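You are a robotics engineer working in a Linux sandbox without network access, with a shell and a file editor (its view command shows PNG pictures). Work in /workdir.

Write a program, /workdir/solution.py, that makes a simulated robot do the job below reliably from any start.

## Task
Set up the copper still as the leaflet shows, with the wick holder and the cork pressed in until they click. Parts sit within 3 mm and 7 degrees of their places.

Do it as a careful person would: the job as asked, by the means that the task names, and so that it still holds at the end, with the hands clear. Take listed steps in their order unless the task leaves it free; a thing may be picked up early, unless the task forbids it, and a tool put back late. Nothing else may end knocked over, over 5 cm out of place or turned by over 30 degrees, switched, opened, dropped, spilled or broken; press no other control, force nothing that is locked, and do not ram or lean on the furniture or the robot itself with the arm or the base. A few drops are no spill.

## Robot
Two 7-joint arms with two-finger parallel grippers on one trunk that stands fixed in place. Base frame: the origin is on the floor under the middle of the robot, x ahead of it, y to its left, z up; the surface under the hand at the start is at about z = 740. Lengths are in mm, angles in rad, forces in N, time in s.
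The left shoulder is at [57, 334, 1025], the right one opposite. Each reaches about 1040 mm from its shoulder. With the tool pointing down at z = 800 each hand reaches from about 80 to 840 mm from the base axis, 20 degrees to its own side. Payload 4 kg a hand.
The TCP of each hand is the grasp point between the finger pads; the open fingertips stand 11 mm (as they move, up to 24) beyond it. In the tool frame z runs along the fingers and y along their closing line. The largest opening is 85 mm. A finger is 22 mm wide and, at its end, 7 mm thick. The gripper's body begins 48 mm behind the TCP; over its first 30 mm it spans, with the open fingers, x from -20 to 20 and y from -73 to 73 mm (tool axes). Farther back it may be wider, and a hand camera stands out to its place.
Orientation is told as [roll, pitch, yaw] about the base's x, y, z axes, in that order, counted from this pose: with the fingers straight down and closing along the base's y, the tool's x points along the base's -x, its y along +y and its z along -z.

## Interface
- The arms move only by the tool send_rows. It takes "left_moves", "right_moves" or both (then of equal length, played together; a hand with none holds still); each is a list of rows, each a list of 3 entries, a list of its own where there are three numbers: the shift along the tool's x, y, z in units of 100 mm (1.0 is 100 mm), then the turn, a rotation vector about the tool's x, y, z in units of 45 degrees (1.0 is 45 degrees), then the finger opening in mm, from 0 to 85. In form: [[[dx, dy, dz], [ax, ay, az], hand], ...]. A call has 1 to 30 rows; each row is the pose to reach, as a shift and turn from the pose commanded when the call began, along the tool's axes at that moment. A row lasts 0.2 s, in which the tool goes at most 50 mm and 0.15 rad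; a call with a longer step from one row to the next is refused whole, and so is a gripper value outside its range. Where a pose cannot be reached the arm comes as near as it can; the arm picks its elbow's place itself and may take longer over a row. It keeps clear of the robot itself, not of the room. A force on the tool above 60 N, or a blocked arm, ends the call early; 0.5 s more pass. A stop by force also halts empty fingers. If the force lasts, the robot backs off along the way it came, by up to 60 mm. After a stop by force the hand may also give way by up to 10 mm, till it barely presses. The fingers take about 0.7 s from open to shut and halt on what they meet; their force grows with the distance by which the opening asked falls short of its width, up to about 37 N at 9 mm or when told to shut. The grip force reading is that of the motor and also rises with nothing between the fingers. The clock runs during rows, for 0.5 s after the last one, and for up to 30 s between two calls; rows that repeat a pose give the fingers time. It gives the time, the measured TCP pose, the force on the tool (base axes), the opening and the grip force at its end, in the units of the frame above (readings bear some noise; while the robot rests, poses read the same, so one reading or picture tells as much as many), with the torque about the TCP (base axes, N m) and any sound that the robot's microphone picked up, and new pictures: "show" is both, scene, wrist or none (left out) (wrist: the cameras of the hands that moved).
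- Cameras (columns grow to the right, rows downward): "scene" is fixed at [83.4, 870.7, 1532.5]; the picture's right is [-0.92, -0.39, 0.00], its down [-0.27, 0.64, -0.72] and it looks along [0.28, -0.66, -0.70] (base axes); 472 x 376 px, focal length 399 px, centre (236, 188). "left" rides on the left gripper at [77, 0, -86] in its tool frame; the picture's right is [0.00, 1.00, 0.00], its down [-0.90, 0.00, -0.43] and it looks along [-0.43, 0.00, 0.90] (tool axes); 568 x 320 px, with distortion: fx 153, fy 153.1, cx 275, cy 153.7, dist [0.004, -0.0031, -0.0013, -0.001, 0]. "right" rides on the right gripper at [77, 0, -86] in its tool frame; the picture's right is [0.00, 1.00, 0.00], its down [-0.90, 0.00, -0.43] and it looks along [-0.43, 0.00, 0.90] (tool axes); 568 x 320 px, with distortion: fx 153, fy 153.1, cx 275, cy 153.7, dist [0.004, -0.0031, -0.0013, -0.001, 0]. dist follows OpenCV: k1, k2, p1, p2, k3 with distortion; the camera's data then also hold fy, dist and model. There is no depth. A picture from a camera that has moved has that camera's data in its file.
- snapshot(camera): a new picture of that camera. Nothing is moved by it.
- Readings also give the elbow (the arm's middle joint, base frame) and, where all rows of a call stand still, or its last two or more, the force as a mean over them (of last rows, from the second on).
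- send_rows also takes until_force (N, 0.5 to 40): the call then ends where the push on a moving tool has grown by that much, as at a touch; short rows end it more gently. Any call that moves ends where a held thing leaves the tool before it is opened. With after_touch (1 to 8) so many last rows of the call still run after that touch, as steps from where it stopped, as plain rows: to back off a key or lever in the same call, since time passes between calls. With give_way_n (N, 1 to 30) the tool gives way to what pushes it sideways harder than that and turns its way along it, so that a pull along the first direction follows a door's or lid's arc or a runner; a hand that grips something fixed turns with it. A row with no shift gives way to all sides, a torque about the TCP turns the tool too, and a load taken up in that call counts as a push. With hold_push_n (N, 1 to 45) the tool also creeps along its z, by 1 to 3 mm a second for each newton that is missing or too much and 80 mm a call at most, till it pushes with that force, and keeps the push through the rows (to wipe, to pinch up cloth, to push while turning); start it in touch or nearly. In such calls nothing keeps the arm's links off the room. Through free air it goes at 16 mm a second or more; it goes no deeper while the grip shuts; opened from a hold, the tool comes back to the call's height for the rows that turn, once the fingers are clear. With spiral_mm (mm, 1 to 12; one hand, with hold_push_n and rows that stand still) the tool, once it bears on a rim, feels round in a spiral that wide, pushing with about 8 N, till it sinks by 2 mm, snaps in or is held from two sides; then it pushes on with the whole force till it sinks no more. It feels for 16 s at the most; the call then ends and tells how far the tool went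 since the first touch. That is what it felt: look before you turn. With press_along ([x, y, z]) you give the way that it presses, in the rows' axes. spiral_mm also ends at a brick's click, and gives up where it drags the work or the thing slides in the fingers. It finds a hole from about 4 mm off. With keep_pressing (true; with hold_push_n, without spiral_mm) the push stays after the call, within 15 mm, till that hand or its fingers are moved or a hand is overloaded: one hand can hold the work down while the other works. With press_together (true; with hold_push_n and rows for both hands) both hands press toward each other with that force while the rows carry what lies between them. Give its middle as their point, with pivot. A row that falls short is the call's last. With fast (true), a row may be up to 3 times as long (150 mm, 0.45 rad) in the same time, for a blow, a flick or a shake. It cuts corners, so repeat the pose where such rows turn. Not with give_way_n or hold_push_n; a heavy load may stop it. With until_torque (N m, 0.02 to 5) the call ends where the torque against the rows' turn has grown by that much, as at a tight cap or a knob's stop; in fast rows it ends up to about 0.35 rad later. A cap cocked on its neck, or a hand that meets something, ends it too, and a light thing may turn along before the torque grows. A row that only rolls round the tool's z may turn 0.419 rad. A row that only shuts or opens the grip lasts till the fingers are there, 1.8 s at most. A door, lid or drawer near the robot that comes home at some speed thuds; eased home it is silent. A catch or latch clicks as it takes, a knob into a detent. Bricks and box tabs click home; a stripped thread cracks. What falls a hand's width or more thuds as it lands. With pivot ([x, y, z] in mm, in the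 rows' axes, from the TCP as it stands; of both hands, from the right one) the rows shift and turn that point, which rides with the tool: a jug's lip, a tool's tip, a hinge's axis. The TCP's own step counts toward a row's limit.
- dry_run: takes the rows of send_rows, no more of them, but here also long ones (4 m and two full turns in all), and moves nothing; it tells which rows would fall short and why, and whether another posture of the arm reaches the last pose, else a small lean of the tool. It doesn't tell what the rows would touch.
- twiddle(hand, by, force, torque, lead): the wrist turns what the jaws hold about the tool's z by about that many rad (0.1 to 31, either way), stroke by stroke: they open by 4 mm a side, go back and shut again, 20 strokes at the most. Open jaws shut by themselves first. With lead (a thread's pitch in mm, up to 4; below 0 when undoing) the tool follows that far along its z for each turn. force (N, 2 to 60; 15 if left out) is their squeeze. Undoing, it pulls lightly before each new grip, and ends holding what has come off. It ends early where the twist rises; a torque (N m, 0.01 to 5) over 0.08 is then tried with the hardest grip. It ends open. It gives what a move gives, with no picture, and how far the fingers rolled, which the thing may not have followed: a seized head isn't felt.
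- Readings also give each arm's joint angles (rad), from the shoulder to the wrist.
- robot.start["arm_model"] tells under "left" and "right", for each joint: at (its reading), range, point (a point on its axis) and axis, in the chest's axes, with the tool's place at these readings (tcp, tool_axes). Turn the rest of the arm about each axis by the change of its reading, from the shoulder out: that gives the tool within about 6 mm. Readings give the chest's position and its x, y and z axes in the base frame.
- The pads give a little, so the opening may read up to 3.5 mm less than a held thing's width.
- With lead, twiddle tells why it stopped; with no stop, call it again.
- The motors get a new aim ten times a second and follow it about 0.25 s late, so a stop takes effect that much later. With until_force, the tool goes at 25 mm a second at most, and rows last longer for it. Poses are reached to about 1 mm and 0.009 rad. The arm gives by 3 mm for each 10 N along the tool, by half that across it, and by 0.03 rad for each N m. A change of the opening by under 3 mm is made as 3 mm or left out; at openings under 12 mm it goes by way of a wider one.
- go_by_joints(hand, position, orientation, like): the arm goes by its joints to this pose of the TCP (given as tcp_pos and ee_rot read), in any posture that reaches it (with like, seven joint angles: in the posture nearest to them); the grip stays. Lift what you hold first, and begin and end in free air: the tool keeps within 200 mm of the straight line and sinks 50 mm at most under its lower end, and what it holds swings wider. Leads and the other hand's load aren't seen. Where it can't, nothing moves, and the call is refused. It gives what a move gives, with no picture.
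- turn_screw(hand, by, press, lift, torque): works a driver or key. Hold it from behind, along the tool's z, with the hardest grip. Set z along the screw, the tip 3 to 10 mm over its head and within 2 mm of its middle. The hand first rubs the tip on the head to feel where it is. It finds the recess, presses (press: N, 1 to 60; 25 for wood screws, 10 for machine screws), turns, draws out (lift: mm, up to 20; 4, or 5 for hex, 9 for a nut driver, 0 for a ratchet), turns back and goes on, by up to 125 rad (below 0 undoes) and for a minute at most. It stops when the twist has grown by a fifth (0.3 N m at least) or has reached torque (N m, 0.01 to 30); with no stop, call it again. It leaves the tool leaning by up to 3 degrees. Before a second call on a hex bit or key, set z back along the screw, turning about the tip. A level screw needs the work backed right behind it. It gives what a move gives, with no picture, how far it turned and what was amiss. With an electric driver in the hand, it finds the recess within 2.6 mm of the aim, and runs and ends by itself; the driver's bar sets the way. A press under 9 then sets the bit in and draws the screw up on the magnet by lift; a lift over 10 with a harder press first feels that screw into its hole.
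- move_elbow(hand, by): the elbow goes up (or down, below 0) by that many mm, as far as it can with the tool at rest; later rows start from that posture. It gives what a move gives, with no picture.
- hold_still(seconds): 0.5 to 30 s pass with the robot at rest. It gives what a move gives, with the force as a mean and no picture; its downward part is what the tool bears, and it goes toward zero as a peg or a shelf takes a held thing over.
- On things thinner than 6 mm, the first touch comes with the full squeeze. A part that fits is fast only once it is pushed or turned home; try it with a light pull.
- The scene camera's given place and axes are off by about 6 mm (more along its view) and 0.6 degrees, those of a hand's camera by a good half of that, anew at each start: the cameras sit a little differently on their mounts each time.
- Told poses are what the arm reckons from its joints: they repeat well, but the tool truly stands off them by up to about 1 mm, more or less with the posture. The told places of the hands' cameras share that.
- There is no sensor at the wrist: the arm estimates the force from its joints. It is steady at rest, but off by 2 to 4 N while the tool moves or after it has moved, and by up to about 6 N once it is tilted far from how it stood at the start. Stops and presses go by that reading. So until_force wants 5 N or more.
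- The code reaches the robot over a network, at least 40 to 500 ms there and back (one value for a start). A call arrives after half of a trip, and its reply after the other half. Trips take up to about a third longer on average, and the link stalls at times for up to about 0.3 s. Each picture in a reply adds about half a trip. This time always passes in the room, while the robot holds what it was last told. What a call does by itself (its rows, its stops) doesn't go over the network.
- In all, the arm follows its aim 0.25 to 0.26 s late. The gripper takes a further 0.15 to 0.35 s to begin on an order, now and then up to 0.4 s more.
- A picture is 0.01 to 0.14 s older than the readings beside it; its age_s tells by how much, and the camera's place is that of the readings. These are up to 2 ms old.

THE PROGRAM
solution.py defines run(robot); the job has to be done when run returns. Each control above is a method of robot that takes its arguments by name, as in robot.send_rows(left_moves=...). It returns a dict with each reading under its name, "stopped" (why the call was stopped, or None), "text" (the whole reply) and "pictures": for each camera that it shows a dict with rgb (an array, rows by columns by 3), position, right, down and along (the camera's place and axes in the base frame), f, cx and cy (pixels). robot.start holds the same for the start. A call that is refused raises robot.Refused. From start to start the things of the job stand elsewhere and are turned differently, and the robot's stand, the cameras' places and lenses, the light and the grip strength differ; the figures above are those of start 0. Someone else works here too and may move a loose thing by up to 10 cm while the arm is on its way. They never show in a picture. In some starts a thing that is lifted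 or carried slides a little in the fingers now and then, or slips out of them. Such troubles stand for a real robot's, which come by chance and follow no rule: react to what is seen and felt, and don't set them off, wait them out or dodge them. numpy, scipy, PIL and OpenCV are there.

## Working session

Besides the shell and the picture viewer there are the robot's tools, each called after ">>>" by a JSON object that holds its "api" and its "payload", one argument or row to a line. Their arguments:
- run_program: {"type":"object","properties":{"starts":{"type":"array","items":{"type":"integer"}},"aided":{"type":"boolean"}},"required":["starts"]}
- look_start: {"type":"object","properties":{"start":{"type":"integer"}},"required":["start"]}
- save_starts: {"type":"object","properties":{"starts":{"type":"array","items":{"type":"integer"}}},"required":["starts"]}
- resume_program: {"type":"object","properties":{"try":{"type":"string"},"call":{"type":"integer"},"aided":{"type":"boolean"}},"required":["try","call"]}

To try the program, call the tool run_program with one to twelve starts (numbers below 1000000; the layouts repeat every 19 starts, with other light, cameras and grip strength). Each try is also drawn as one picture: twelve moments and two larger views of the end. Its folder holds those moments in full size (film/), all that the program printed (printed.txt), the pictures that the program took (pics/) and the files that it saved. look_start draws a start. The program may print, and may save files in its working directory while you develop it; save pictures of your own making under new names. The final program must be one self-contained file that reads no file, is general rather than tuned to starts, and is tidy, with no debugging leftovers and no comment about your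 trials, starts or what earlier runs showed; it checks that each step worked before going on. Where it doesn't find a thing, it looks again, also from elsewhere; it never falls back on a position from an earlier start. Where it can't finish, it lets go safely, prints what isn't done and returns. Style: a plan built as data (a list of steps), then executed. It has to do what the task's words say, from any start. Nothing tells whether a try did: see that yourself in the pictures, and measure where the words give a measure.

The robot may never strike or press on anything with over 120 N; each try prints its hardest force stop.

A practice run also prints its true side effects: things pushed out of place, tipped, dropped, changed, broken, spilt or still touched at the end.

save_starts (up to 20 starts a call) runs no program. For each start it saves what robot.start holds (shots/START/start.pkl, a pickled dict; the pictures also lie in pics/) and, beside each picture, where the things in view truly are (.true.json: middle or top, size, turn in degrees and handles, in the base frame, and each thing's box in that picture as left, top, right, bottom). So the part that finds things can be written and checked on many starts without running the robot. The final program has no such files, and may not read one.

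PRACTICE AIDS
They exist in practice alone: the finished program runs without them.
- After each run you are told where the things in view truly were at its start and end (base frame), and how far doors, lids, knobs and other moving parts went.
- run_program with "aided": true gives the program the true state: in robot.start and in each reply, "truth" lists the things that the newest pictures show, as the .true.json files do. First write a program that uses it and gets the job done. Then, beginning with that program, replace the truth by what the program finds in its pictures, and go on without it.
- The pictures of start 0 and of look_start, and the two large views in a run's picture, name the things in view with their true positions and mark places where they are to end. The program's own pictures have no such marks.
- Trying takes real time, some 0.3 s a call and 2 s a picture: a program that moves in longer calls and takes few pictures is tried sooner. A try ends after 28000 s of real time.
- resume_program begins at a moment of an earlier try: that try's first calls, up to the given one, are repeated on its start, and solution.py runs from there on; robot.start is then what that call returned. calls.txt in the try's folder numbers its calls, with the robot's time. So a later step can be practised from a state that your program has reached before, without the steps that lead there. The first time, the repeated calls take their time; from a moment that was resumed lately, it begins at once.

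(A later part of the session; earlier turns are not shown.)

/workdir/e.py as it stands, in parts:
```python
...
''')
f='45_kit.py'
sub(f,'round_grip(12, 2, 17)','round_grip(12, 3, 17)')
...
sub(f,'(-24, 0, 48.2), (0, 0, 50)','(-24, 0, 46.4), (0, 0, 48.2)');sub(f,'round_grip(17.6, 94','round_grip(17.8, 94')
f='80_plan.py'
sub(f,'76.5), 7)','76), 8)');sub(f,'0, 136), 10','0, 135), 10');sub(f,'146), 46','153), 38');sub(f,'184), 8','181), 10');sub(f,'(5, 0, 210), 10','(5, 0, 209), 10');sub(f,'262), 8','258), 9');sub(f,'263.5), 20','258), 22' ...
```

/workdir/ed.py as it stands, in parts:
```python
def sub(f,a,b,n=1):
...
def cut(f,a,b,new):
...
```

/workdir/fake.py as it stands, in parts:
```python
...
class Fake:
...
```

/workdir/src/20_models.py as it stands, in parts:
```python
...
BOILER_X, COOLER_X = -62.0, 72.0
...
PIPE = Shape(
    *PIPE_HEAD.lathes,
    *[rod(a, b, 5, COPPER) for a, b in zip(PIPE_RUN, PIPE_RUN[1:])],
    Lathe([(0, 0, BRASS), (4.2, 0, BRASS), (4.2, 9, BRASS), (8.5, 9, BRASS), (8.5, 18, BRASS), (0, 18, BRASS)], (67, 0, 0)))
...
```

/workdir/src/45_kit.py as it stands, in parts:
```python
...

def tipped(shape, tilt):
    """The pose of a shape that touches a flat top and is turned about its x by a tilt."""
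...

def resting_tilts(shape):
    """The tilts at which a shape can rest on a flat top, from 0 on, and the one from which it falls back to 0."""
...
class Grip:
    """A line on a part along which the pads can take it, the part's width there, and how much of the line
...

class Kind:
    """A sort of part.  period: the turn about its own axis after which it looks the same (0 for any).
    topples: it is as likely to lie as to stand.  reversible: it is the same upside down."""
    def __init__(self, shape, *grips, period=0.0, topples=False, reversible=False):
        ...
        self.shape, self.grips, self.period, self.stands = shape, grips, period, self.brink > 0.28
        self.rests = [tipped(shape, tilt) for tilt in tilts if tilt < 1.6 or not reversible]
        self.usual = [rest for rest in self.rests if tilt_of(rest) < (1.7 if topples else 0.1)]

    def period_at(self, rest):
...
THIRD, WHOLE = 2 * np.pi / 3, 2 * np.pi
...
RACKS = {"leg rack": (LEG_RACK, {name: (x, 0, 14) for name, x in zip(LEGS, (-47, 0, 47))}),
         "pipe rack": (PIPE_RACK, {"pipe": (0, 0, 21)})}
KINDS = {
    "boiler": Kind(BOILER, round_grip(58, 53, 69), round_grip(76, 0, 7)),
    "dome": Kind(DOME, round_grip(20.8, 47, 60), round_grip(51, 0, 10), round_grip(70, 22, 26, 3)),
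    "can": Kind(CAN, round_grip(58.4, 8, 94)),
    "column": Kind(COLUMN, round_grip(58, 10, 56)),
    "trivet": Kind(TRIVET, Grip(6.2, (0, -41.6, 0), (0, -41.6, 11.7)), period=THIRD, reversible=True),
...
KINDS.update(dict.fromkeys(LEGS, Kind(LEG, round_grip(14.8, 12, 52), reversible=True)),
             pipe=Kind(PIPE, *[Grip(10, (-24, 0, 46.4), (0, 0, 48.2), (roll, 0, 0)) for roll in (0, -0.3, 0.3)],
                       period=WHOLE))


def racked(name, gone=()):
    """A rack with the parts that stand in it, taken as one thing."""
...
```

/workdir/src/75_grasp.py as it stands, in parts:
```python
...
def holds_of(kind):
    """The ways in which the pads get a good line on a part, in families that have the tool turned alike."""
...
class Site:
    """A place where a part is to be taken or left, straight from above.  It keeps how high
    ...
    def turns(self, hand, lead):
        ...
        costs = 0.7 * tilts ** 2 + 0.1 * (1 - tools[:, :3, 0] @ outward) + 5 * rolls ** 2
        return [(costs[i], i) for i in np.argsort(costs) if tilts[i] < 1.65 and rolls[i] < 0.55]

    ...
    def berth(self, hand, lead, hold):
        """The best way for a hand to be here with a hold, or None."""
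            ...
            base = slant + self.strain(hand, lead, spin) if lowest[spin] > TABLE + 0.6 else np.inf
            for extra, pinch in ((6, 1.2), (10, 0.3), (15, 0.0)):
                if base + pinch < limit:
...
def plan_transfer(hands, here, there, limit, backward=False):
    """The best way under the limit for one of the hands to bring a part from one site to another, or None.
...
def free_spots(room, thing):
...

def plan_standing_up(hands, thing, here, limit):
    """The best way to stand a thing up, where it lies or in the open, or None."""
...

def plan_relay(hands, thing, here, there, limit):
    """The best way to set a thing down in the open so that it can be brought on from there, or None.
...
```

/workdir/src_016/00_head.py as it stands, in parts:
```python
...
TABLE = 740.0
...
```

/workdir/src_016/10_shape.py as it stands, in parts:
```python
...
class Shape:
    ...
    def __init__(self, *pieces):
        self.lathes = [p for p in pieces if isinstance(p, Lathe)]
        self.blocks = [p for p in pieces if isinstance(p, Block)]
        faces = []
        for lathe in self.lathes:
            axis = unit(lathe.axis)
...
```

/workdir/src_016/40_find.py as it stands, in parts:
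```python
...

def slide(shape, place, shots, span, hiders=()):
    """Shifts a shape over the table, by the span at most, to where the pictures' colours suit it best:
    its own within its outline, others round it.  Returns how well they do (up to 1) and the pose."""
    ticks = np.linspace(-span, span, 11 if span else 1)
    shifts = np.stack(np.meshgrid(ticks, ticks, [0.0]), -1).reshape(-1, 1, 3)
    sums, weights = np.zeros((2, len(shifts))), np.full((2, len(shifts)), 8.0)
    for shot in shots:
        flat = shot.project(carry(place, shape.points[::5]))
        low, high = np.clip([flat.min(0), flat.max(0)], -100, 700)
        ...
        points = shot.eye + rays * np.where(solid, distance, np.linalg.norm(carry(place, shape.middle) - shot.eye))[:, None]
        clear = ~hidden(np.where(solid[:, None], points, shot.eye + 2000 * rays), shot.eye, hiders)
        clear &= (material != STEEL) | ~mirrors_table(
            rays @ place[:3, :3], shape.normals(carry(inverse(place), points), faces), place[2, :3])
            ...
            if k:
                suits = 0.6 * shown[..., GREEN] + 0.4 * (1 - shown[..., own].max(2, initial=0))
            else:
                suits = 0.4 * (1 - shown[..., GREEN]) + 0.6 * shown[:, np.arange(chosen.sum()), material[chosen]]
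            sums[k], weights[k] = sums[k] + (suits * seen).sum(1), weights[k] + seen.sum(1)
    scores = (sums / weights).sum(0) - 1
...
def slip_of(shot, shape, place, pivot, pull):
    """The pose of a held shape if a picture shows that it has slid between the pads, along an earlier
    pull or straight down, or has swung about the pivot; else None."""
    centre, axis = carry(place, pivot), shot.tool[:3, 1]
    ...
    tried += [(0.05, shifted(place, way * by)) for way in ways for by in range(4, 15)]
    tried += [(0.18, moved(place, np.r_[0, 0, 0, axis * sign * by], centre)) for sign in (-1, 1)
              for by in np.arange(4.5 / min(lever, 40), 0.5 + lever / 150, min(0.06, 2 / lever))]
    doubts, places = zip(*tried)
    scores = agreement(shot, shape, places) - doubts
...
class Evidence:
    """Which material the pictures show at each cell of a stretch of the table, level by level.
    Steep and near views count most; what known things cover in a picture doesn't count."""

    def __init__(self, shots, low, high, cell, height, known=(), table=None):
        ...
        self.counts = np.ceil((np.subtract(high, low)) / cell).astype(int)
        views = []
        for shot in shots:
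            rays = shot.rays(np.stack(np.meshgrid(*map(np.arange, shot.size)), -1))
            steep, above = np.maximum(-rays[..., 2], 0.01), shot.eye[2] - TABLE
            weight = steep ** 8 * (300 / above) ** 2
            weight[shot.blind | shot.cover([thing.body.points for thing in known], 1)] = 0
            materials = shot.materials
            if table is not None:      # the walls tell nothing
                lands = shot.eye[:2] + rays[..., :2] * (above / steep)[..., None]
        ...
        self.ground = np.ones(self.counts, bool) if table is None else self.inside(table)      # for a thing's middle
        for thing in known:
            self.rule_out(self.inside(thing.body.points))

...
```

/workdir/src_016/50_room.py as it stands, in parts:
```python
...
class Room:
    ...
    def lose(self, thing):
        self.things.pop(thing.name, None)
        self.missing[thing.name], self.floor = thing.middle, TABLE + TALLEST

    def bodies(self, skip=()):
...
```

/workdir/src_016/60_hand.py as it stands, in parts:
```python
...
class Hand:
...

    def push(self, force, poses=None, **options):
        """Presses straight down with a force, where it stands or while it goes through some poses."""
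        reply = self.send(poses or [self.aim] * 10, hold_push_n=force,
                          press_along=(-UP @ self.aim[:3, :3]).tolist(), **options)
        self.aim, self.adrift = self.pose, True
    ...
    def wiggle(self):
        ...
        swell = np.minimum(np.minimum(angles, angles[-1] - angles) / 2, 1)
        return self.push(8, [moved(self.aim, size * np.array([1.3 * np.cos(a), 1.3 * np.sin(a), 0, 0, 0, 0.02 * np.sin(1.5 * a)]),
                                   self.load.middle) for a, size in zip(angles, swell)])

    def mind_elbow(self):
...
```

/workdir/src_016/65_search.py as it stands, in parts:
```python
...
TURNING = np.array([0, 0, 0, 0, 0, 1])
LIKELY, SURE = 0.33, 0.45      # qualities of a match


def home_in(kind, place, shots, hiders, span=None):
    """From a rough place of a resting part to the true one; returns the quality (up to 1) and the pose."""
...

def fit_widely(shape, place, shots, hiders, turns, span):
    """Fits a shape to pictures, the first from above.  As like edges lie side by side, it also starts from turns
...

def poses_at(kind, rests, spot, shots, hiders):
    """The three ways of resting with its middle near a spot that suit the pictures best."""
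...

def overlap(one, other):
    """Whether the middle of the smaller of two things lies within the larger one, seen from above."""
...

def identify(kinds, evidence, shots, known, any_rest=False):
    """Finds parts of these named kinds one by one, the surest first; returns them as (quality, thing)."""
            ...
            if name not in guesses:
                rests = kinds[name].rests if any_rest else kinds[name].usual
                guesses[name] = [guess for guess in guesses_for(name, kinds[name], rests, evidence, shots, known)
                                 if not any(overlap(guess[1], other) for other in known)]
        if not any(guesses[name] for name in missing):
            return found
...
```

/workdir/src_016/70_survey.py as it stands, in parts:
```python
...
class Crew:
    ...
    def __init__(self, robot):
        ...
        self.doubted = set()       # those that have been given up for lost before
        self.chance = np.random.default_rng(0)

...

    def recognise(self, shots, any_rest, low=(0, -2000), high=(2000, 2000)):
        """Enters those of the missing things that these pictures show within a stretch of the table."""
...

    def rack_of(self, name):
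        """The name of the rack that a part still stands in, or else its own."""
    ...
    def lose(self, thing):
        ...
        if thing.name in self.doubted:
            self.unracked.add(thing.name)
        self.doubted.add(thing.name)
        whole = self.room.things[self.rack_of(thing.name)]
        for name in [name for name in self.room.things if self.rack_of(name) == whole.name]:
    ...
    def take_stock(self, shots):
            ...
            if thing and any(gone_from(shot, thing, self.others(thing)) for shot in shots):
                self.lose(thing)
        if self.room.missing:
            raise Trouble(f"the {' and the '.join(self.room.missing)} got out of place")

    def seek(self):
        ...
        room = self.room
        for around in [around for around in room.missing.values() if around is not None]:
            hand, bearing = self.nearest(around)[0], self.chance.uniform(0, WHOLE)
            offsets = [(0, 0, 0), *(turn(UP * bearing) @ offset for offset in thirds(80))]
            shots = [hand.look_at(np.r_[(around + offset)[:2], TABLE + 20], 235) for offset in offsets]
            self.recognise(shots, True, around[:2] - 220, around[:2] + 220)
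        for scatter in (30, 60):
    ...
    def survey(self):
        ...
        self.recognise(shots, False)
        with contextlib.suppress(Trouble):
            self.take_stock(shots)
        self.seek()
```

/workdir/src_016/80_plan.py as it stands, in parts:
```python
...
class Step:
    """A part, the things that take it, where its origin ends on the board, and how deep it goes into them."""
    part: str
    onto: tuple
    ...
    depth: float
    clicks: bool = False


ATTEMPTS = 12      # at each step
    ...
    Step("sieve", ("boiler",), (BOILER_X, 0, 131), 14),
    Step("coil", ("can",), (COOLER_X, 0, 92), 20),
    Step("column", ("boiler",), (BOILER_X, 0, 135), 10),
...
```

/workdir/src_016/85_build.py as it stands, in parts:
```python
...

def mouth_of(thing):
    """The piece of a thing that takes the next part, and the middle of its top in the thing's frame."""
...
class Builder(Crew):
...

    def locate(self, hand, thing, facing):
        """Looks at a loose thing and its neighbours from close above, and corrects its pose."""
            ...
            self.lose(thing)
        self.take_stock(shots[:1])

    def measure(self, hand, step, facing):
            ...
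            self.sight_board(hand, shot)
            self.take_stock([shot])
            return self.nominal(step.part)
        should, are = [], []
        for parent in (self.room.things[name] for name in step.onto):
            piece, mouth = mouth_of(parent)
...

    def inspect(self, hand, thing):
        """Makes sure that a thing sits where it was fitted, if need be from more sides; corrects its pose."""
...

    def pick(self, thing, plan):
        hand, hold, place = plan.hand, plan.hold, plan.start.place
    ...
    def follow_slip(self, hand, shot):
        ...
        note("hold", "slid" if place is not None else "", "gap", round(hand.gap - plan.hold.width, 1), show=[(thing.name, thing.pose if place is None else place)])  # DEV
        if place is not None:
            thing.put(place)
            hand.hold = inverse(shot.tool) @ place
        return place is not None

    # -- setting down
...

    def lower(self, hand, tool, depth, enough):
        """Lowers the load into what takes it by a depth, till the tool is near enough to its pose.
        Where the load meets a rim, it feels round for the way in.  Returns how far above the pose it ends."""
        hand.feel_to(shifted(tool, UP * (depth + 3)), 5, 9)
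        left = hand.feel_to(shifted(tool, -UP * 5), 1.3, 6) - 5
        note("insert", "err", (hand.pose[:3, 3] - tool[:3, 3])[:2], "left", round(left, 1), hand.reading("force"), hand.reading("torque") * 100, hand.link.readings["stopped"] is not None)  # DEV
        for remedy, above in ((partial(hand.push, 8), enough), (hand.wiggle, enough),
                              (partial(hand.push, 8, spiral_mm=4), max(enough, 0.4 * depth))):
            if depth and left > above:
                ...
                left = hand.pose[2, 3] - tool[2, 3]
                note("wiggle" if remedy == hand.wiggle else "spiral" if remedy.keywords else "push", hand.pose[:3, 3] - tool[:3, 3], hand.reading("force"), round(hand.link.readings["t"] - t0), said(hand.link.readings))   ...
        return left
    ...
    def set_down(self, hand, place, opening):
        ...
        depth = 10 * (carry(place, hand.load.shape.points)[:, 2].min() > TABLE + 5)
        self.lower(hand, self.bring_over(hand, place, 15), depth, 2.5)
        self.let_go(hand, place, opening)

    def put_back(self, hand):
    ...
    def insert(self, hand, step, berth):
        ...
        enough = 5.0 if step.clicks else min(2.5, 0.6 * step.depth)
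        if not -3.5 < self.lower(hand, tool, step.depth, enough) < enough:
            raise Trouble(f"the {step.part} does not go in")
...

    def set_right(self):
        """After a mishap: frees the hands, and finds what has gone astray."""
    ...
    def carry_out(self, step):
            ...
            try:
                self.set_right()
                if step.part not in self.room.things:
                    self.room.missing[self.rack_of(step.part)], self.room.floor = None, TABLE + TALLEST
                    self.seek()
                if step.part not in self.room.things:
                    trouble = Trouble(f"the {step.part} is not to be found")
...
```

```bash
cd /workdir && cat > ed1.py <<'EOF'
from ed import *
# shapes
sub('10_shape.py','''        self.blocks = [p for p in pieces if isinstance(p, Block)]
''','''        self.blocks = [p for p in pieces if isinstance(p, Block)]
        self.wooden = any(block.material == WOOD for block in self.blocks)
''')
# slide: wood counts as ground
sub('40_find.py','''def slide(shape, place, shots, span, hiders=()):
    """Shifts a shape over the table, by the span at most, to where the pictures' colours suit it best:
    its own within its outline, others round it.  Returns how well they do (up to 1) and the pose."""
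''','''def wooden_and_other(things):
    """The things that a part may lie on as on the table, and the rest."""
    return [thing for thing in things if thing.shape.wooden], [thing for thing in things if not thing.shape.wooden]


def slide(shape, place, shots, span, hiders=()):
    """Shifts a shape over the table, by the span at most, to where the pictures' colours suit it best:
    its own within its outline, the ground's round it.  Returns how well they do (up to 1) and the pose."""
''')
sub('40_find.py','''    sums, weights = np.zeros((2, len(shifts))), np.full((2, len(shifts)), 8.0)
    for shot in shots:
''','''    sums, weights = np.outer((0, 5.0), np.ones(len(shifts))), np.full((2, len(shifts)), 8.0)
    wooden, other = wooden_and_other(hiders)
    for shot in shots:
        wood = shot.cover([thing.body.points[::9] for thing in wooden], 0)
''')
sub('40_find.py','''        clear = ~hidden(np.where(solid[:, None], points, shot.eye + 2000 * rays), shot.eye, hiders)
''','''        clear = ~hidden(points, shot.eye, wooden)
        clear &= ~hidden(np.where(solid[:, None], points, shot.eye + 2000 * rays), shot.eye, other)
''')
sub('40_find.py','''            if k:
                suits = 0.6 * shown[..., GREEN] + 0.4 * (1 - shown[..., own].max(2, initial=0))
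            else:
                suits = 0.4 * (1 - shown[..., GREEN]) + 0.6''','''            shown[..., GREEN] += wood[v, u] * shown[..., WOOD]
            shown[..., WOOD] *= ~wood[v, u]
            if k:
                suits = 0.6 * shown[..., GREEN] + 0.4 * (1 - shown[..., own].max(2, initial=0))
            else:
                suits = 0.4 * (1 - shown[..., GREEN]) + 0.6''')
# swings only with a lever
sub('40_find.py','''    tried += [(0.18, moved(place, np.r_[0, 0, 0, axis * sign * by], centre)) for sign in (-1, 1)
              for by in np.arange(4.5 / min(lever, 40), 0.5 + lever / 150, min(0.06, 2 / lever))]
''','''    if np.linalg.norm(np.cross(carry(place, shape.points.mean(0)) - centre, axis)) > 20:
        tried += [(0.18, moved(place, np.r_[0, 0, 0, axis * sign * by], centre)) for sign in (-1, 1)
                  for by in np.arange(4.5 / min(lever, 40), 0.5 + lever / 150, min(0.06, 2 / lever))]
''')
sub('40_find.py','''pull or straight down, or has swung about the pivot; else None."""''','''pull or straight down, or that its weight has swung it about the pivot; else None."""''')
# evidence: wood as ground
sub('40_find.py','''    Steep and near views count most; what known things cover in a picture doesn't count."""
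''','''    Steep and near views count most.  What known things cover in a picture doesn't count,
    but their bare wood counts as table."""
''')
sub('40_find.py','''        views = []
        for shot in shots:
''','''        views, (wooden, other) = [], wooden_and_other(known)
        covered = [thing.body.points for thing in other]
        covered += [carry(thing.pose, Shape(lathe).points) for thing in wooden for lathe in thing.shape.lathes]
        for shot in shots:
''')
sub('40_find.py','''            weight[shot.blind | shot.cover([thing.body.points for thing in known], 1)] = 0
            materials = shot.materials
''','''            weight[shot.blind | shot.cover(covered, 1)] = 0
            materials, wood = shot.materials.copy(), shot.cover([thing.body.points for thing in wooden], 1)
            materials[wood, GREEN], materials[wood, WOOD] = materials[wood, GREEN] + materials[wood, WOOD], 0
''')
sub('40_find.py','''        for thing in known:
            self.rule_out''','''        for thing in other:
            self.rule_out''')
# kit
cut('45_kit.py','def tipped(','def resting_tilts','''def tipped(shape, tilt, roll=0.0):
    """The pose of a shape that touches a flat top and is turned about x by a tilt, then about y by a roll."""
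    rotation = turn([0, roll, 0]) @ turn([tilt, 0, 0])
    return pose(-UP * (shape.points @ rotation[2]).min(), rotation)


''')
sub('45_kit.py','''        self.rests = [tipped(shape, tilt) for tilt in tilts if tilt < 1.6 or not reversible]
''','''        tilts = tilts[(tilts < 1.6) | (not reversible)]
        self.rests = [tipped(shape, tilt) for tilt in tilts]
        self.leanings = [tipped(shape, tilt + more, roll) for tilt in tilts for more, roll in LEANS[:6 if period else 4]
                         if period or 0 < tilt + more < np.pi]
''')
sub('45_kit.py','''class Kind:
''','''LEANS = ((-0.6, 0), (-0.3, 0), (0.3, 0), (0.6, 0), (0, -0.25), (0, 0.25))      # of a part that leans on something


class Kind:
''')
sub('45_kit.py','''             pipe=Kind(PIPE, *[Grip(10, (-24, 0, 46.4), (0, 0, 48.2), (roll, 0, 0)) for roll in (0, -0.3, 0.3)],
                       period=WHOLE))
''','''             pipe=Kind(PIPE, *[Grip(10, (-24, 0, 46.4), (0, 0, 48.2), (roll, 0, 0)) for roll in (0, -0.3, 0.3)],
                       *[Grip(10, (-2, 0, 48.4), (24, 0, 46.2), tuple(turn_vector(turn([0, 0.083, 0]) @ turn([roll, 0, 0]))))
                         for roll in (-1.55, -1.25, 1.25, 1.55)], period=WHOLE))
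''')
# room
sub('50_room.py','''        self.missing[thing.name], self.floor = thing.middle, TABLE + TALLEST
''','''        self.missing[thing.name] = thing.middle
        self.floor = max(self.floor, TABLE + min(2 * thing.shape.reach, TALLEST))
''')
# hand
sub('60_hand.py','''    def push(self, force, poses=None, **options):
        """Presses straight down with a force, where it stands or while it goes through some poses."""
        reply = self.send(poses or [self.aim] * 10, hold_push_n=force,
''','''    def bear_down(self, force, depth):
        """Presses down, step by step, till the push reaches a force (half of it after a click) or the tool has
        sunk by a depth; then eases off.  The arm yields outward under a push, so it is aimed inward by as much."""
        tool, points, axes = self.chain.forward(self.reading("joint angles"))
        rates = np.cross(axes, tool[:3, 3] - points)
        give = 0.36 * (rates.T @ rates[:, 2]) / (rates[:, 2] @ rates[:, 2]) * (1, 1, 0)      # mm for each N
        start, bottom, clicks, push = self.aim, self.pose[2, 3] - depth, self.link.clicks, 0.0
        for down in np.arange(1.5, depth + force / 2, 1.5):
            done = self.send([shifted(start, -UP * down - give * (push + 3))])["done"]
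            push = max(self.reading("force")[2], 0)
            note("bear", down, (self.pose - start)[:3, 3], self.reading("force"), self.link.readings.get("heard") or "")  # DEV
            if not done or self.pose[2, 3] < bottom or push > force / (1 + (self.link.clicks > clicks)):
                break
        self.send(between(self.aim, shifted(start, UP * ((self.aim - start)[2, 3] + 0.3 * push) - 3 * give), 4))
        note("eased", (self.pose - start)[:3, 3], self.reading("force"))  # DEV
        self.adrift = True

    def push(self, poses=None, **options):
        """Presses down lightly, where it stands or while it goes through some poses."""
        reply = self.send(poses or [self.aim] * 10, hold_push_n=8,
''')
sub('60_hand.py','''        return self.push(8, [moved(self.aim, size * np.array([1.3 * np.cos(a), 1.3 * np.sin(a), 0, 0, 0, 0.02 * np.sin(1.5 * a)]),
                                   self.load.middle) for a, size in zip(angles, swell)])
''','''        motions = [np.array([1.3 * np.cos(a), 1.3 * np.sin(a), 0, 0, 0, 0.02 * np.sin(1.5 * a)]) for a in angles]
        return self.push([moved(self.aim, size * motion, self.load.middle) for motion, size in zip(motions, swell)])
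''')
# search
cut('65_search.py','def home_in(','def fit_widely','''def home_in(kind, place, shots, hiders, leans=False):
    """From a rough place of a part that rests, or else leans, to the true one; returns the quality (up to 1) and the pose."""
    shape, turns = kind.shape, kind.period_at(place) > 0
    shots = best_views(shots, carry(place, shape.points), 3)
    suits, place = slide(shape, place, shots, 6 + shape.reach / 4, hiders)
    if suits < 0.15:
        return 0.0, place
    if turns:
        centre = carry(place, shape.points.mean(0))
        place = max((slide(shape, moved(place, TURNING * yaw * min(0.3, 12 / shape.reach), centre), shots, 5, hiders)
                     for yaw in (-1, -0.5, 0, 0.5, 1)), key=first)[1]
    slack = 4 * ON_TABLE + 0.15 * TURNING * turns + leans * np.array([0, 0, 6, 0.2, 0.2, 0])
    place, support = fit(shape, place, shots, slack, hiders, (4, 3) * leans + (2.5, 2, 1.5, 1, 1))
    return (support + slide(shape, place, shots, 0, hiders)[0]) / 2, place


''')
cut('65_search.py','def poses_at(','def overlap(','''def ground_at(spot, things):
    """The height of the table at a spot, or of the wooden block that stands there."""
    for thing in wooden_and_other(things)[0]:
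        block, local = thing.shape.blocks[0], carry(inverse(thing.pose), spot)
        if (local > block.low)[:2].all() and (local < block.high)[:2].all():
            return TABLE + block.high[2]
    return TABLE


def poses_at(kind, rests, spot, shots, hiders, count=3):
    """The few ways of resting with its middle near a spot that suit the pictures best."""
    shots, tried = best_views(shots, spot + kind.shape.points - kind.shape.middle, 2), []
    for rest in rests:
        for yaw in np.arange(0, kind.period_at(rest) + 0.01, min(0.55, 20 / kind.shape.reach)):
            place = pose(yaw=yaw) @ rest
            place[:3, 3] += np.r_[(spot - carry(place, kind.shape.middle))[:2], ground_at(spot, hiders)]
            tried.append(slide(kind.shape, place, shots, 6 + kind.shape.reach / 3, hiders))
            if len(tried) > 3 and max(tried, key=first)[0] < 0:
                break
    return [place for _, place in sorted(tried, key=first)[-count:]]


def guesses_for(name, kind, evidence, shots, hiders, anyhow=False):
    """Places where a part may be, in one of its usual rests or else anyhow, as (quality, thing)."""
    places, rests = [], kind.rests if anyhow else kind.usual
    for rest in rests:
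        places += [place for score, place in evidence.matches(kind.shape, rest, kind.period_at(rest), 3) if score > 0.04]
    spots = []
    for middle in [carry(place, kind.shape.middle) for place in places] + evidence.spots(2 + anyhow):
        if all(np.linalg.norm((middle - spot)[:2]) > max(12, kind.shape.reach / 2) for spot in spots):
            spots.append(middle)
    if anyhow or kind.shape.reach < 40 and len(rests) > 1:
        places += [place for spot in spots for place in poses_at(kind, rests, spot, shots, hiders)]
    else:
        places += [moved(place, TURNING * np.pi, carry(place, kind.shape.middle))
                   for place in places if kind.period_at(place) > THIRD]
    fits = [home_in(kind, place, shots, hiders) for place in places]
    guesses = [(quality, Thing(name, kind.shape, place)) for quality, place in fits if quality > (FAINT if anyhow else LIKELY)]
    taken = wooden_and_other(hiders)[1] if anyhow else hiders
    return [guess for guess in guesses if not any(overlap(guess[1], other) for other in taken)]


def lie_of(kind, places, shots, hiders):
    """How a part lies that close views show at about the first of these places, as (quality, pose)."""
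    def best(starts, leans):
        return max((home_in(kind, start, shots, hiders, leans) for start in starts), key=first)

    quality, place = best([*places, *poses_at(kind, kind.rests, carry(places[0], kind.shape.middle), shots, hiders, 6)], False)
    spot = carry(place, kind.shape.middle)
    quality, place = best([place, moved(place, TURNING * np.pi, spot)][:1 + (tilt_of(place) > 0.1)], False)
    if quality < PLAIN:
        leaning = best([place, places[0], *poses_at(kind, kind.leanings, spot, shots, hiders, 6)], True)
        note("leaning", round(quality, 2), round(leaning[0], 2))  # DEV
        if leaning[0] > quality + 0.05:
            return leaning
    return quality, place


''')
sub('65_search.py','LIKELY, SURE = 0.33, 0.45 ','FAINT, LIKELY, SURE, PLAIN = 0.22, 0.33, 0.45, 0.6 ')
sub('65_search.py','def identify(kinds, evidence, shots, known, any_rest=False):','def identify(kinds, evidence, shots, known):')
sub('65_search.py','''                rests = kinds[name].rests if any_rest else kinds[name].usual
                guesses[name] = [guess for guess in guesses_for(name, kinds[name], rests, evidence, shots, known)
                                 if not any(overlap(guess[1], other) for other in known)]
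''','''                guesses[name] = guesses_for(name, kinds[name], evidence, shots, known)
''')
# survey
cut('70_survey.py','    def recognise(','    def rack_of(','''    def recognise(self, shots, anyhow, low=(0, -2000), high=(2000, 2000)):
        """Enters those of the missing things that these pictures show within a stretch of the table:
        in their usual rests, or else lying anyhow, which takes a close look."""
        room, known = self.room, self.room.things.values()
        evidence = Evidence(shots, np.maximum(low, room.table.min(0) - (50, 0)), np.minimum(high, room.table.max(0)),
                            2.5, TALLEST, known, room.table)
        if not anyhow:
            evidence.rule_out(evidence.inside(room.things["board"].body.points))
        racks = {name: racked(name, self.unracked) for name in room.missing if name in RACKS}
        for _, whole in identify(racks, evidence, shots, known):
            rack, parts = RACKS[whole.name]
            room.add(Thing(whole.name, rack, whole.pose))
            for name in sorted(parts.keys() - self.unracked):
                room.add(Thing(name, KINDS[name].shape, whole.pose @ pose(parts[name])))
        loose = {name: KINDS[name] for name in room.missing if name in KINDS}
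        if not anyhow:
            for _, thing in identify(loose, evidence, shots, known):
                room.add(thing)
            return
        guesses, tried = [], []
        for name, kind in loose.items():
            guesses += guesses_for(name, kind, evidence, shots, known, True)
            fits = [home_in(kind, place, shots, known) for place in self.haunts.get(name, ())]
            guesses += [(quality, Thing(name, kind.shape, place)) for quality, place in fits if quality > LIKELY]
        for _, thing in sorted(guesses, key=first, reverse=True):
            settled = [other for other in tried if other.name == thing.name or other in known]
            if thing.name in room.missing and len(tried) < 3 * len(loose) and not any(overlap(thing, o) for o in settled):
                note("seek", thing.name, round(_, 2), thing.middle, np.degrees(tilt_of(thing.pose)).round())  # DEV
                tried.append(thing)
                with contextlib.suppress(Trouble):
                    self.examine(thing)

    def examine(self, thing):
        """Looks at a part from close by and from several sides to tell how it lies."""
        hand, kind = self.nearest(thing.middle)[0], KINDS[thing.name]
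        bearing = np.arctan2(*(thing.middle - hand.chain.shoulder)[1::-1]) + self.chance.uniform(-0.4, 0.4)
        shots = [hand.look_at(thing.middle, 110 + thing.shape.reach, slant, bearing + hand.side * yaw)
                 for slant, yaw in ((0.65, 0.7), (0.0, 2.0), (0.65, 3.6))]
        haunts = [place for place in self.haunts.get(thing.name, ())
                  if np.linalg.norm(carry(place, thing.shape.middle) - thing.middle) < thing.shape.reach]
        quality, place = lie_of(kind, [thing.pose, *haunts], shots, self.others(thing))
        note("examine", thing.name, round(quality, 2), carry(place, thing.shape.middle), "moved", carry(place, thing.shape.middle) - thing.middle, "tilt", np.degrees([tilt_of(thing.pose), tilt_of(place), np.arccos(min(1, place[:3, 2] @ thing.pose[:3, 2]))]).round(), show=[(thing.name, place)], shots=3, before=thing.pose)  # DEV
        if quality < LIKELY + 0.05:
            self.room.lose(thing)
            raise Trouble(f"the {thing.name} is not where it seemed to be")
        thing.put(place)
        self.room.add(thing)

''')
sub('70_survey.py','''        self.chance = np''','''        self.haunts = {}           # for a part, the holes that it may have fallen into
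        self.chance = np''')
sub('70_survey.py','''                self.lose(thing)
        if self.room.missing:
            raise Trouble(f"the {' and the '.join(self.room.missing)} got out of place")
''','''                self.lose(thing)
''')
sub('70_survey.py','''        for around in [around for around in room.missing.values() if around is not None]:
            hand, bearing''','''        for name, around in list(room.missing.items()):
            if around is None or name not in room.missing:
                continue
            hand, bearing''')
sub('70_survey.py','''            self.recognise(shots, True, around''','''            self.take_stock(shots)
            self.recognise(shots, True, around''')
sub('70_survey.py','''        with contextlib.suppress(Trouble):
            self.take_stock(shots)
''','''        self.take_stock(shots)
''')
# grasp
sub('75_grasp.py','''if tilts[i] < 1.65 and rolls[i] < 0.55]''','''if tilts[i] < 1.65 and (rolls[i] < 0.55 or len(tools) == 1)]''')
sub('75_grasp.py','''((6, 1.2), (10, 0.3), (15, 0.0)):''','''((6, 1.2), (10, 0.3), (15, 0.0), (45, 1.0)):''')
cut('75_grasp.py','def plan_standing_up(','def plan_relay(','''def plan_tipping(hands, thing, here, tilts, limit):
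    """The best way to set a thing down in the open at the first of these tilts that can be had, or None."""
    best, room = None, hands[0].room
    for tilt in tilts:
        for spot in free_spots(room, thing)[:4]:
            for stop in stops_at(room, thing, spot, tipped(thing.shape, tilt)):
                best = plan_transfer(hands, here, stop, 0.9 * best.cost if best else limit) or best
        if best:
            break
    return best


''')
# plan
sub('80_plan.py','''    """A part, the things that take it, where its origin ends on the board, and how deep it goes into them."""
''','''    """A part, the things that take it, where its origin ends on the board, and how deep the hand brings it
    into them.  drop: how far it slides on by itself, where the fingers have no room to follow."""
''')
sub('80_plan.py','''    clicks: bool = False
''','''    clicks: bool = False
    drop: float = 0.0
''')
sub('80_plan.py','(COOLER_X, 0, 92), 20)','(COOLER_X, 0, 92), 12, drop=8)')
# build
sub('85_build.py','''    def locate(self''','''    def mind_neighbours(self, shot):
        self.take_stock([shot])
        if self.room.missing:
            raise Trouble(f"the {' and the '.join(self.room.missing)} got out of place")

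    def locate(self''')
sub('85_build.py','self.take_stock(shots[:1])','self.mind_neighbours(shots[0])')
sub('85_build.py','''            self.take_stock([shot])
            return''','''            self.mind_neighbours(shot)
            return''')
sub('85_build.py','''            self.take_stock([shot])
            if not self.sight(parent, piece, [shot], False, 3):
                raise Trouble(f"the {parent.name} is no longer in its place")
''','''            self.mind_neighbours(shot)
            if not self.sight(parent, piece, [shot], False, 3):
                self.inspect(hand, parent)
''')
cut('85_build.py','    def inspect(','    def pick(','''    def inspect(self, hand, thing, proud=0.0):
        """Makes sure that a thing sits where it was fitted, or stands proud of there by so much,
        if need be from more sides; corrects its pose."""
        hand.take_turn()
        shots, turns = [hand.look()], KINDS[thing.name].period > 0
        for slant, yaw, enough in ((0.0, 0.0, 0.5), (0.6, 1.5, 0.48), (0.6, -1.5, 0.42)):
            top = np.r_[thing.middle[:2], thing.body.high[2]]
            shots.append(hand.look_at(top, 125, slant, heading_of(shots[0].tool) + yaw))
            if not slant:
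                self.sight_board(hand, shots[-1])
            for slack, spreads in ((2, NARROW), (4, WIDE)):
                place, support = fit(thing.shape, shifted(thing.pose, UP * proud), shots,
                                     (slack, slack, 2, 0.04, 0.04, slack / 40 * turns), self.others(thing), spreads)
                off = carry(place, thing.shape.middle) - thing.middle
                note("inspect", round(support, 2), "moved", off, "off", place[:3, 3] - self.nominal(thing.name)[:3, 3], "tilt", round(np.degrees(tilt_of(place)), 1), show=[(thing.name, place)], shots=len(shots))  # DEV
                if support > enough and np.hypot(*off[:2]) < 3.5 and abs(off[2] - proud) < 5 and tilt_of(place) < 0.09:
                    thing.put(pose(thing.pose[:3, 3] + off * (1, 1, 0), yaw=yaw_of(place)))
                    return
        self.fitted.remove(thing.name)
        thing.put(place)
        if support < enough:
            self.lose(thing)
        raise Trouble(f"the {thing.name} does not sit in its place")

    # -- taking

    def outline_way(self, thing, step):
        """The next transfer that brings a thing toward its seat, and whether it gets there with it.  A part that
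        has fallen over is stood up first if it can stand; one that can't be turned so far is turned part way."""
        kind, tilt, here = KINDS[thing.name], tilt_of(thing.pose), Site(self.room, thing, thing.pose)
        if kind.stands and tilt > 0.1:
            there, direct = None, plan_tipping(self.hands, thing, here, np.arange(0, 0.7 * kind.brink, 0.3), 12)
        else:
            there = Site(self.room, thing, shifted(self.nominal(step.part), UP * step.drop), step.depth + 28)
            direct = plan_transfer(self.hands, here, there, 12)
        awkward = not direct or direct.start.cost > 2 and there and thing.name not in self.relayed
        way = (awkward and plan_relay(self.hands, thing, here, there, direct.cost + 1 if direct else 18) or direct
               or plan_tipping(self.hands, thing, here, np.arange(0.6, tilt - 0.4, 0.3), 14))
        if not way:
            raise Trouble(f"there is no way to take the {thing.name}")
        return way, bool(there) and way is direct

    def choose(self, thing, step):
        """The same, but planned on close views of both its ends."""
        rough, final = self.outline_way(thing, step)
        hand, end = rough.hand, rough.end.place
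        if final:
            end = shifted(self.measure(hand, step, heading_of(end @ rough.hold.tool)), UP * step.drop)
        self.locate(hand, thing, heading_of(rough.start.place @ rough.hold.tool))
        plan = plan_transfer([hand], Site(self.room, thing, thing.pose),
                             Site(self.room, thing, end, step.depth + 28 if final else 50), 16)
        if not plan:
            raise Trouble(f"the {thing.name} lies otherwise than it seemed")
        note("plan", "" if final else f"relay{np.degrees(tilt_of(end)):.0f}", plan.hand.name, np.array([plan.hold.cost, plan.start.cost, plan.end.cost]), "tilts", np.degrees([np.pi - tilt_of(b.place @ plan.hold.tool) for b in (plan.start, plan.end)]).round(), "w", plan.hold.width, plan.start.opening, plan.end.opening)  # DEV
        return plan, final

''')
sub('85_build.py','''        self.unracked.add(thing.name)
        self.plan = plan
''','''        self.haunts.setdefault(thing.name, [place, self.nominal(thing.name)])
        self.unracked.add(thing.name)
        self.plan = plan
''')
sub('85_build.py','''        if place is not None:
            thing.put(place)
            hand.hold = inverse(shot.tool) @ place
        return place is not None
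''','''        if place is None:
            return False
        swung = not np.allclose(place[:3, :3], thing.pose[:3, :3])
        thing.put(place)
        hand.hold = inverse(shot.tool) @ place
        if swung:
            raise Trouble(f"the {thing.name} has swung in the fingers")
        return True
''')
sub('85_build.py','''    def lower(self, hand, tool, depth, enough):
        """Lowers the load into what takes it by a depth, till the tool is near enough to its pose.
        Where the load meets a rim, it feels round for the way in.  Returns how far above the pose it ends."""''','''    def lower(self, hand, tool, depth, enough, beyond=5):
        """Lowers the load into what takes it by a depth, till it touches down or the tool is beyond its pose.  Where
        that isn't near enough to the pose, it feels round for the way in.  Returns how far above the pose it ends."""''')
sub('85_build.py','-UP * 5), 1.3, 6) - 5','-UP * beyond), 1.3, 6) - beyond')
sub('85_build.py','''        for remedy, above in ((partial(hand.push, 8), enough), (hand.wiggle, enough),
                              (partial(hand.push, 8, spiral_mm=4), max(enough, 0.4 * depth))):''','''        for remedy, above in ((hand.push, enough), (hand.wiggle, enough),
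                              (partial(hand.push, spiral_mm=4), max(enough, 0.4 * depth))):''')
sub('85_build.py','"spiral" if remedy.keywords else "push"','"push" if remedy == hand.push else "spiral"')
sub('85_build.py','''        self.lower(hand, self.bring_over(hand, place, 15), depth, 2.5)
        self.let_go(hand, place, opening)
''','''        tool = self.bring_over(hand, place, 15)
        self.lower(hand, tool, depth, 2.5)
        self.let_go(hand, place, 85 if tilt_of(place) > 0.1 and hand.has_room(tool, 85) else opening)
''')
cut('85_build.py','''        if not -3.5 < self.lower(''','''    def set_right(''','''        left = self.lower(hand, tool, step.depth, enough, 0 if step.drop else 5)
        if not -3.5 - step.drop < left < enough:
            raise Trouble(f"the {step.part} does not go in")
        if step.clicks:
            hand.bear_down(32, left + 4)
        self.fitted.append(thing.name)
        self.let_go(hand, shifted(berth.place, -UP * step.drop), berth.opening)

    def press(self, hand, thing):
        """Pushes a part home with the fingertips, which shut a little above its shoulder."""
        shoulder, hand.opening = carry(thing.pose, KINDS[thing.name].grips[0].end), 24
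        for lean, yaw in itertools.product((0, 0.2, -0.2, 0.4, -0.4), np.array([0, 1, -1, 2, -2, 3, -3, 4, -4, 6]) * np.pi / 6):
            axes, height = tool_axes(heading_of(hand.aim) + yaw, lean), 7.5 + 8 * abs(lean)
            tool = pose(shoulder + UP * height - axes[:, 2] * fingertip(0), axes)
            if hand.ease(hand.chain.posture(shifted(tool, UP * 20))) > LEEWAY + 0.1 and hand.has_room(tool, 24):
                break
        else:
            raise Trouble(f"the {thing.name} is out of reach")
        hand.travel(hand.clear_above(tool, 15))
        if hand.feel_to(tool, 3, 7) < 2:
            hand.grip(0)
            note("press", round(hand.gap, 1), lean, hand.reading("force"))  # DEV
            hand.bear_down(42, height + 2)
            hand.grip(24)
        hand.rise()

    def fetch(self, step):
        """Brings a part into its seat, or else to where it can be taken better."""
        thing = self.room.things[step.part]
        if tilt_of(thing.pose) > 0.1:
            self.examine(thing)
        if np.linalg.norm((thing.pose - self.nominal(step.part))[:3, 3]) < 3.5 and tilt_of(thing.pose) < 0.09:
            self.fitted.append(thing.name)
            return
        plan, final = self.choose(thing, step)
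        self.pick(thing, plan)
        if final:
            self.insert(plan.hand, step, plan.end)
        else:
            self.relayed.add(thing.name)
            self.set_down(plan.hand, plan.end.place, plan.end.opening)

    def confirm(self, step, clicks):
        """Makes sure that a part sits in its seat, and presses it home if it should have clicked and has not."""
        hand, thing = self.plan.hand, self.room.things[step.part]
        if step.clicks and self.link.clicks == clicks:
            self.inspect(hand, thing, 2.5)
            self.press(hand, thing)
        if step.clicks and self.link.clicks == clicks:
            raise Trouble(f"the {step.part} does not click")
        self.inspect(hand, thing)

''')
sub('85_build.py','''                self.set_right()
                if step''','''                self.set_right()
                for earlier in PLAN[:PLAN.index(step)]:
                    if earlier.part not in self.fitted:
                        self.carry_out(earlier)
                if step''')
EOF
cp -r src src_016b && python3 ed1.py && python3 -c "
from vt import *
for n,k in KINDS.items(): print(n,[round(np.degrees(np.arctan2(r[2,1],r[2,2]))) for r in k.rests],len(k.leanings),round(np.degrees(k.brink)),k.stands,round(k.shape.reach),len(holds_of(k)))
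"; cat t10.py all10.sh sv.py
```

```text
boiler [0, 52, 78, 118, 180] 16 50 True 51 42
dome [0, 68, 126, 180] 12 46 True 39 63
can [0, 90, 180] 8 24 True 55 21
column [0, 90, 180] 8 44 True 40 21
trivet [0, 90] 12 82 True 66 42
tripod [0, 86, 180, -100] 24 20 True 65 42
basket [0, 92, 128, 180] 12 58 True 33 42
flask [0, 90, 180] 8 36 True 30 42
lid [0, 90, 180] 8 88 True 30 63
lamp [0, 90, 134, 180] 12 62 True 26 42
sieve [0, 90, 146, 180] 11 82 True 27 42
coil [0, 90, 180] 8 4 False 64 40
funnel [0, 62, 180] 8 10 False 24 42
thermometer [0, 60, 90, 180] 12 4 False 22 23
wick holder [0, 90, 126, 180] 12 24 True 14 23
cork [0, 90, 180] 8 24 True 14 23
first leg [0, 90] 6 8 False 32 21
second leg [0, 90] 6 8 False 32 21
third leg [0, 90] 6 8 False 32 21
pipe [0, 90, 180, -90] 24 6 False 82 294
from sv import *
from tr import tposes
for k in map(int,sys.argv[1:]):
    S,room,log=survey(k);t=time.time();S=[s for s in S if s.tag in('cal','scan')]
    ev=Evidence(S,room.table.min(0)-(50,0),room.table.max(0),2.5,100,room.things.values(),room.table)
    known=list(room.things.values());txt=[]
    F=[t for q,t in identify(RACKS,ev,S,known)]
    F+=[t for q,t in identify(LOOSE,ev,S,known+F)]
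    T={n:p for n,sh,p in tposes(k)}
    for th in F:
        d=np.linalg.norm(th.middle[:2]-carry(T[th.name],th.shape.middle)[:2]) if th.name in T else 0
        x=(f"/{th.q[1][0][0]}{th.q[1][0][1][:3]}" if th.q[1] and th.q[1][0][0]>th.q[0]-.07 else '')+(f" t{np.degrees(tilt_of(th.pose)):.0f}" if tilt_of(th.pose)>.1 and th.name not in('coil','wick holder') else '')+(f" D{d:.0f}" if d>4 and th.name not in('trivet','tripod') or d>20 else '')
        if x or th.q[0]<.42: txt.append(f"{th.name[:4]} {th.q[0]:.2f}"+x)
    print(k,round(time.time()-t),'s',', '.join(txt),'MISSING',set(LOOSE)-{th.name for th in F},[p[:2].round() for p in ev.spots(2)],flush=True)
    pickle.dump({th.name:th.pose for th in known+F},open(rundir(RUNS[k])+'/parts.pkl','wb'))
(timeout 570 python3 t10.py 0 1 2 3 4 5 6 7 8 9 > o1.txt 2>&1 & timeout 570 python3 t10.py 10 11 12 13 14 15 16 17 18 > o2.txt 2>&1; wait); cat o1.txt o2.txt
# survey data with recomputed calibration
from vt import *
import os
RUNS=['009_start%d'%k if k in(0,8) else ('010_start%d' if k<11 else '011_start%d')%k for k in range(19)]
def survey(k):
    run=RUNS[k];S,M,log=load(run);f=rundir(run)+'/room2.pkl'
    if not os.path.exists(f):
        fx,tb,ps=pickle.load(open(rundir(run)+'/room.pkl','rb'))
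        for a in ('right','left'):
            C=[s for s in S if s.tag=='cal' and s.arm==a]
            ps['board'],su=fit(BOARD,ps['board'],C,10*ON_TABLE+.05*TURNING,mount=M[a],spreads=(9,7,6,5,4,3,2,1.5,1,1,.7));fx[a]=M[a].fix
        pickle.dump((fx,tb,ps),open(f,'wb'))
    fx,tb,ps=pickle.load(open(f,'rb'))
    for a in M: M[a].fix=fx[a]
    room=Room(tb);room.add(Thing('leaflet',LEAFLET,ps['leaflet'],8));room.add(Thing('board',BOARD,ps['board']))
    return S,room,log
if __name__=='__main__':
    ims=[]
    for k in range(19): S,room,log=survey(k)
    for k in (5,16):
        S,room,log=survey(k);t=time.time()
        ev=Evidence([s for s in S if s.tag in('cal','scan')],room.table.min(0),room.table.max(0),2.5,100,[th.body.points for th in room.things.values()]);print(time.time()-t)
        pal=np.array([(60,130,60),(110,160,210),(40,80,200),(30,210,230),(70,70,70),(230,230,230),(220,80,20),(200,60,160),(0,0,0)])
        L=np.maximum(ev.levels[3],0)/100.
        ims.append(cv2.resize(np.clip(np.tensordot(L,pal,(0,0)),0,255).astype('u1')[::-1,::-1],(1440,840))[200:])
    sheet(ims,1)
```

```bash
cd /workdir && cat > ed1.py <<'EOF'
from ed import *
cut('85_build.py','''        if step.clicks and self.link.clicks == clicks:
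            self.inspect(hand, thing, 2.5)''','''    def set_right(''','''        if step.clicks and self.link.clicks == clicks:
            self.inspect(hand, thing, PROUD)
            self.press(hand, thing)
            if self.link.clicks == clicks:
                self.fitted.remove(thing.name)
                thing.put(shifted(thing.pose, UP * PROUD))
                raise Trouble(f"the {step.part} does not click")
        self.inspect(hand, thing)

''')
sub('85_build.py','''        if np.linalg.norm((thing.pose - self.nominal(step.part))[:3, 3]) < 3.5 and tilt_of(thing.pose) < 0.09:
''','''        if (np.abs(thing.pose - self.nominal(step.part))[:3, 3] < (3, 3, 2)).all() and tilt_of(thing.pose) < 0.09:
''')
sub('85_build.py','''def mouth_of(''','''PROUD = 3.0      # how far a part that has not clicked yet stands above its seat, roughly


def mouth_of(''')
sub('85_build.py','''        if self.room.missing:
            self.seek()

''','''        self.seek()

''')
sub('70_survey.py','''        self.take_stock(shots)
        self.seek()''','''        self.take_stock(shots)''')
EOF
python3 ed1.py; cat > t10.py <<'EOF'
from sv import *
from fake import Fake
for k in map(int,sys.argv[1:]):
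    S,room,log=survey(k);t=time.time();S=[s for s in S if s.tag in('cal','scan')]
    c=Crew(Fake(k));c.room=room;room.missing=dict.fromkeys([*RACKS,*LOOSE]);c.recognise(S,False);c.take_stock(S)
    P=pickle.load(open(rundir(RUNS[k])+'/parts.pkl','rb'));txt=[]
    for n,th in room.things.items():
        if n not in P: continue
        d=np.linalg.norm(th.middle[:2]-carry(P[n],th.shape.middle)[:2]);a=np.degrees(np.arccos(min(1,th.pose[:3,2]@P[n][:3,2])));q=getattr(th,'q',(1,[]))
        x=(f"/{q[1][0][0]}{q[1][0][1][:3]}" if q[1] and q[1][0][0]>q[0]-.07 else '')+(f" a{a:.0f}" if a>8 else '')+(f" D{d:.0f}" if d>3 else '')
        if x or q[0]<.42: txt.append(f"{n[:4]} {q[0]:.2f}"+x)
    print(k,round(time.time()-t),'s',', '.join(txt),'MISSING',list(room.missing),flush=True)
EOF
export OMP_NUM_THREADS=1 OPENBLAS_NUM_THREADS=1; bash all10.sh
```

```text
0 32 s wick 0.57/0.5wic MISSING []
1 40 s coil 0.45 D3, triv 0.41, trip 0.39 MISSING []
2 39 s  MISSING []
3 34 s wick 0.57/0.55wic D3, trip 0.39 D5 MISSING []
4 29 s leg  1.00 D3, wick 0.61/0.57wic, trip 0.33 MISSING []
5 49 s trip 0.47 D12 MISSING ['thermometer']
6 33 s triv 0.40 MISSING []
7 28 s  MISSING []
8 34 s wick 0.64/0.57wic, triv 0.39 MISSING []
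9 31 s trip 0.42 MISSING []
10 32 s  MISSING []
11 30 s wick 0.60/0.54wic MISSING []
12 35 s coil 0.51 D3, triv 0.42 MISSING []
13 38 s triv 0.40 MISSING ['can']
14 32 s  MISSING []
15 55 s wick 0.58/0.52wic a12, ther 0.45/0.41the a170 D19 MISSING []
16 41 s trip 0.35 D4 MISSING []
17 37 s coil 0.46 D3, triv 0.43 D13 MISSING []
18 33 s  MISSING []
```

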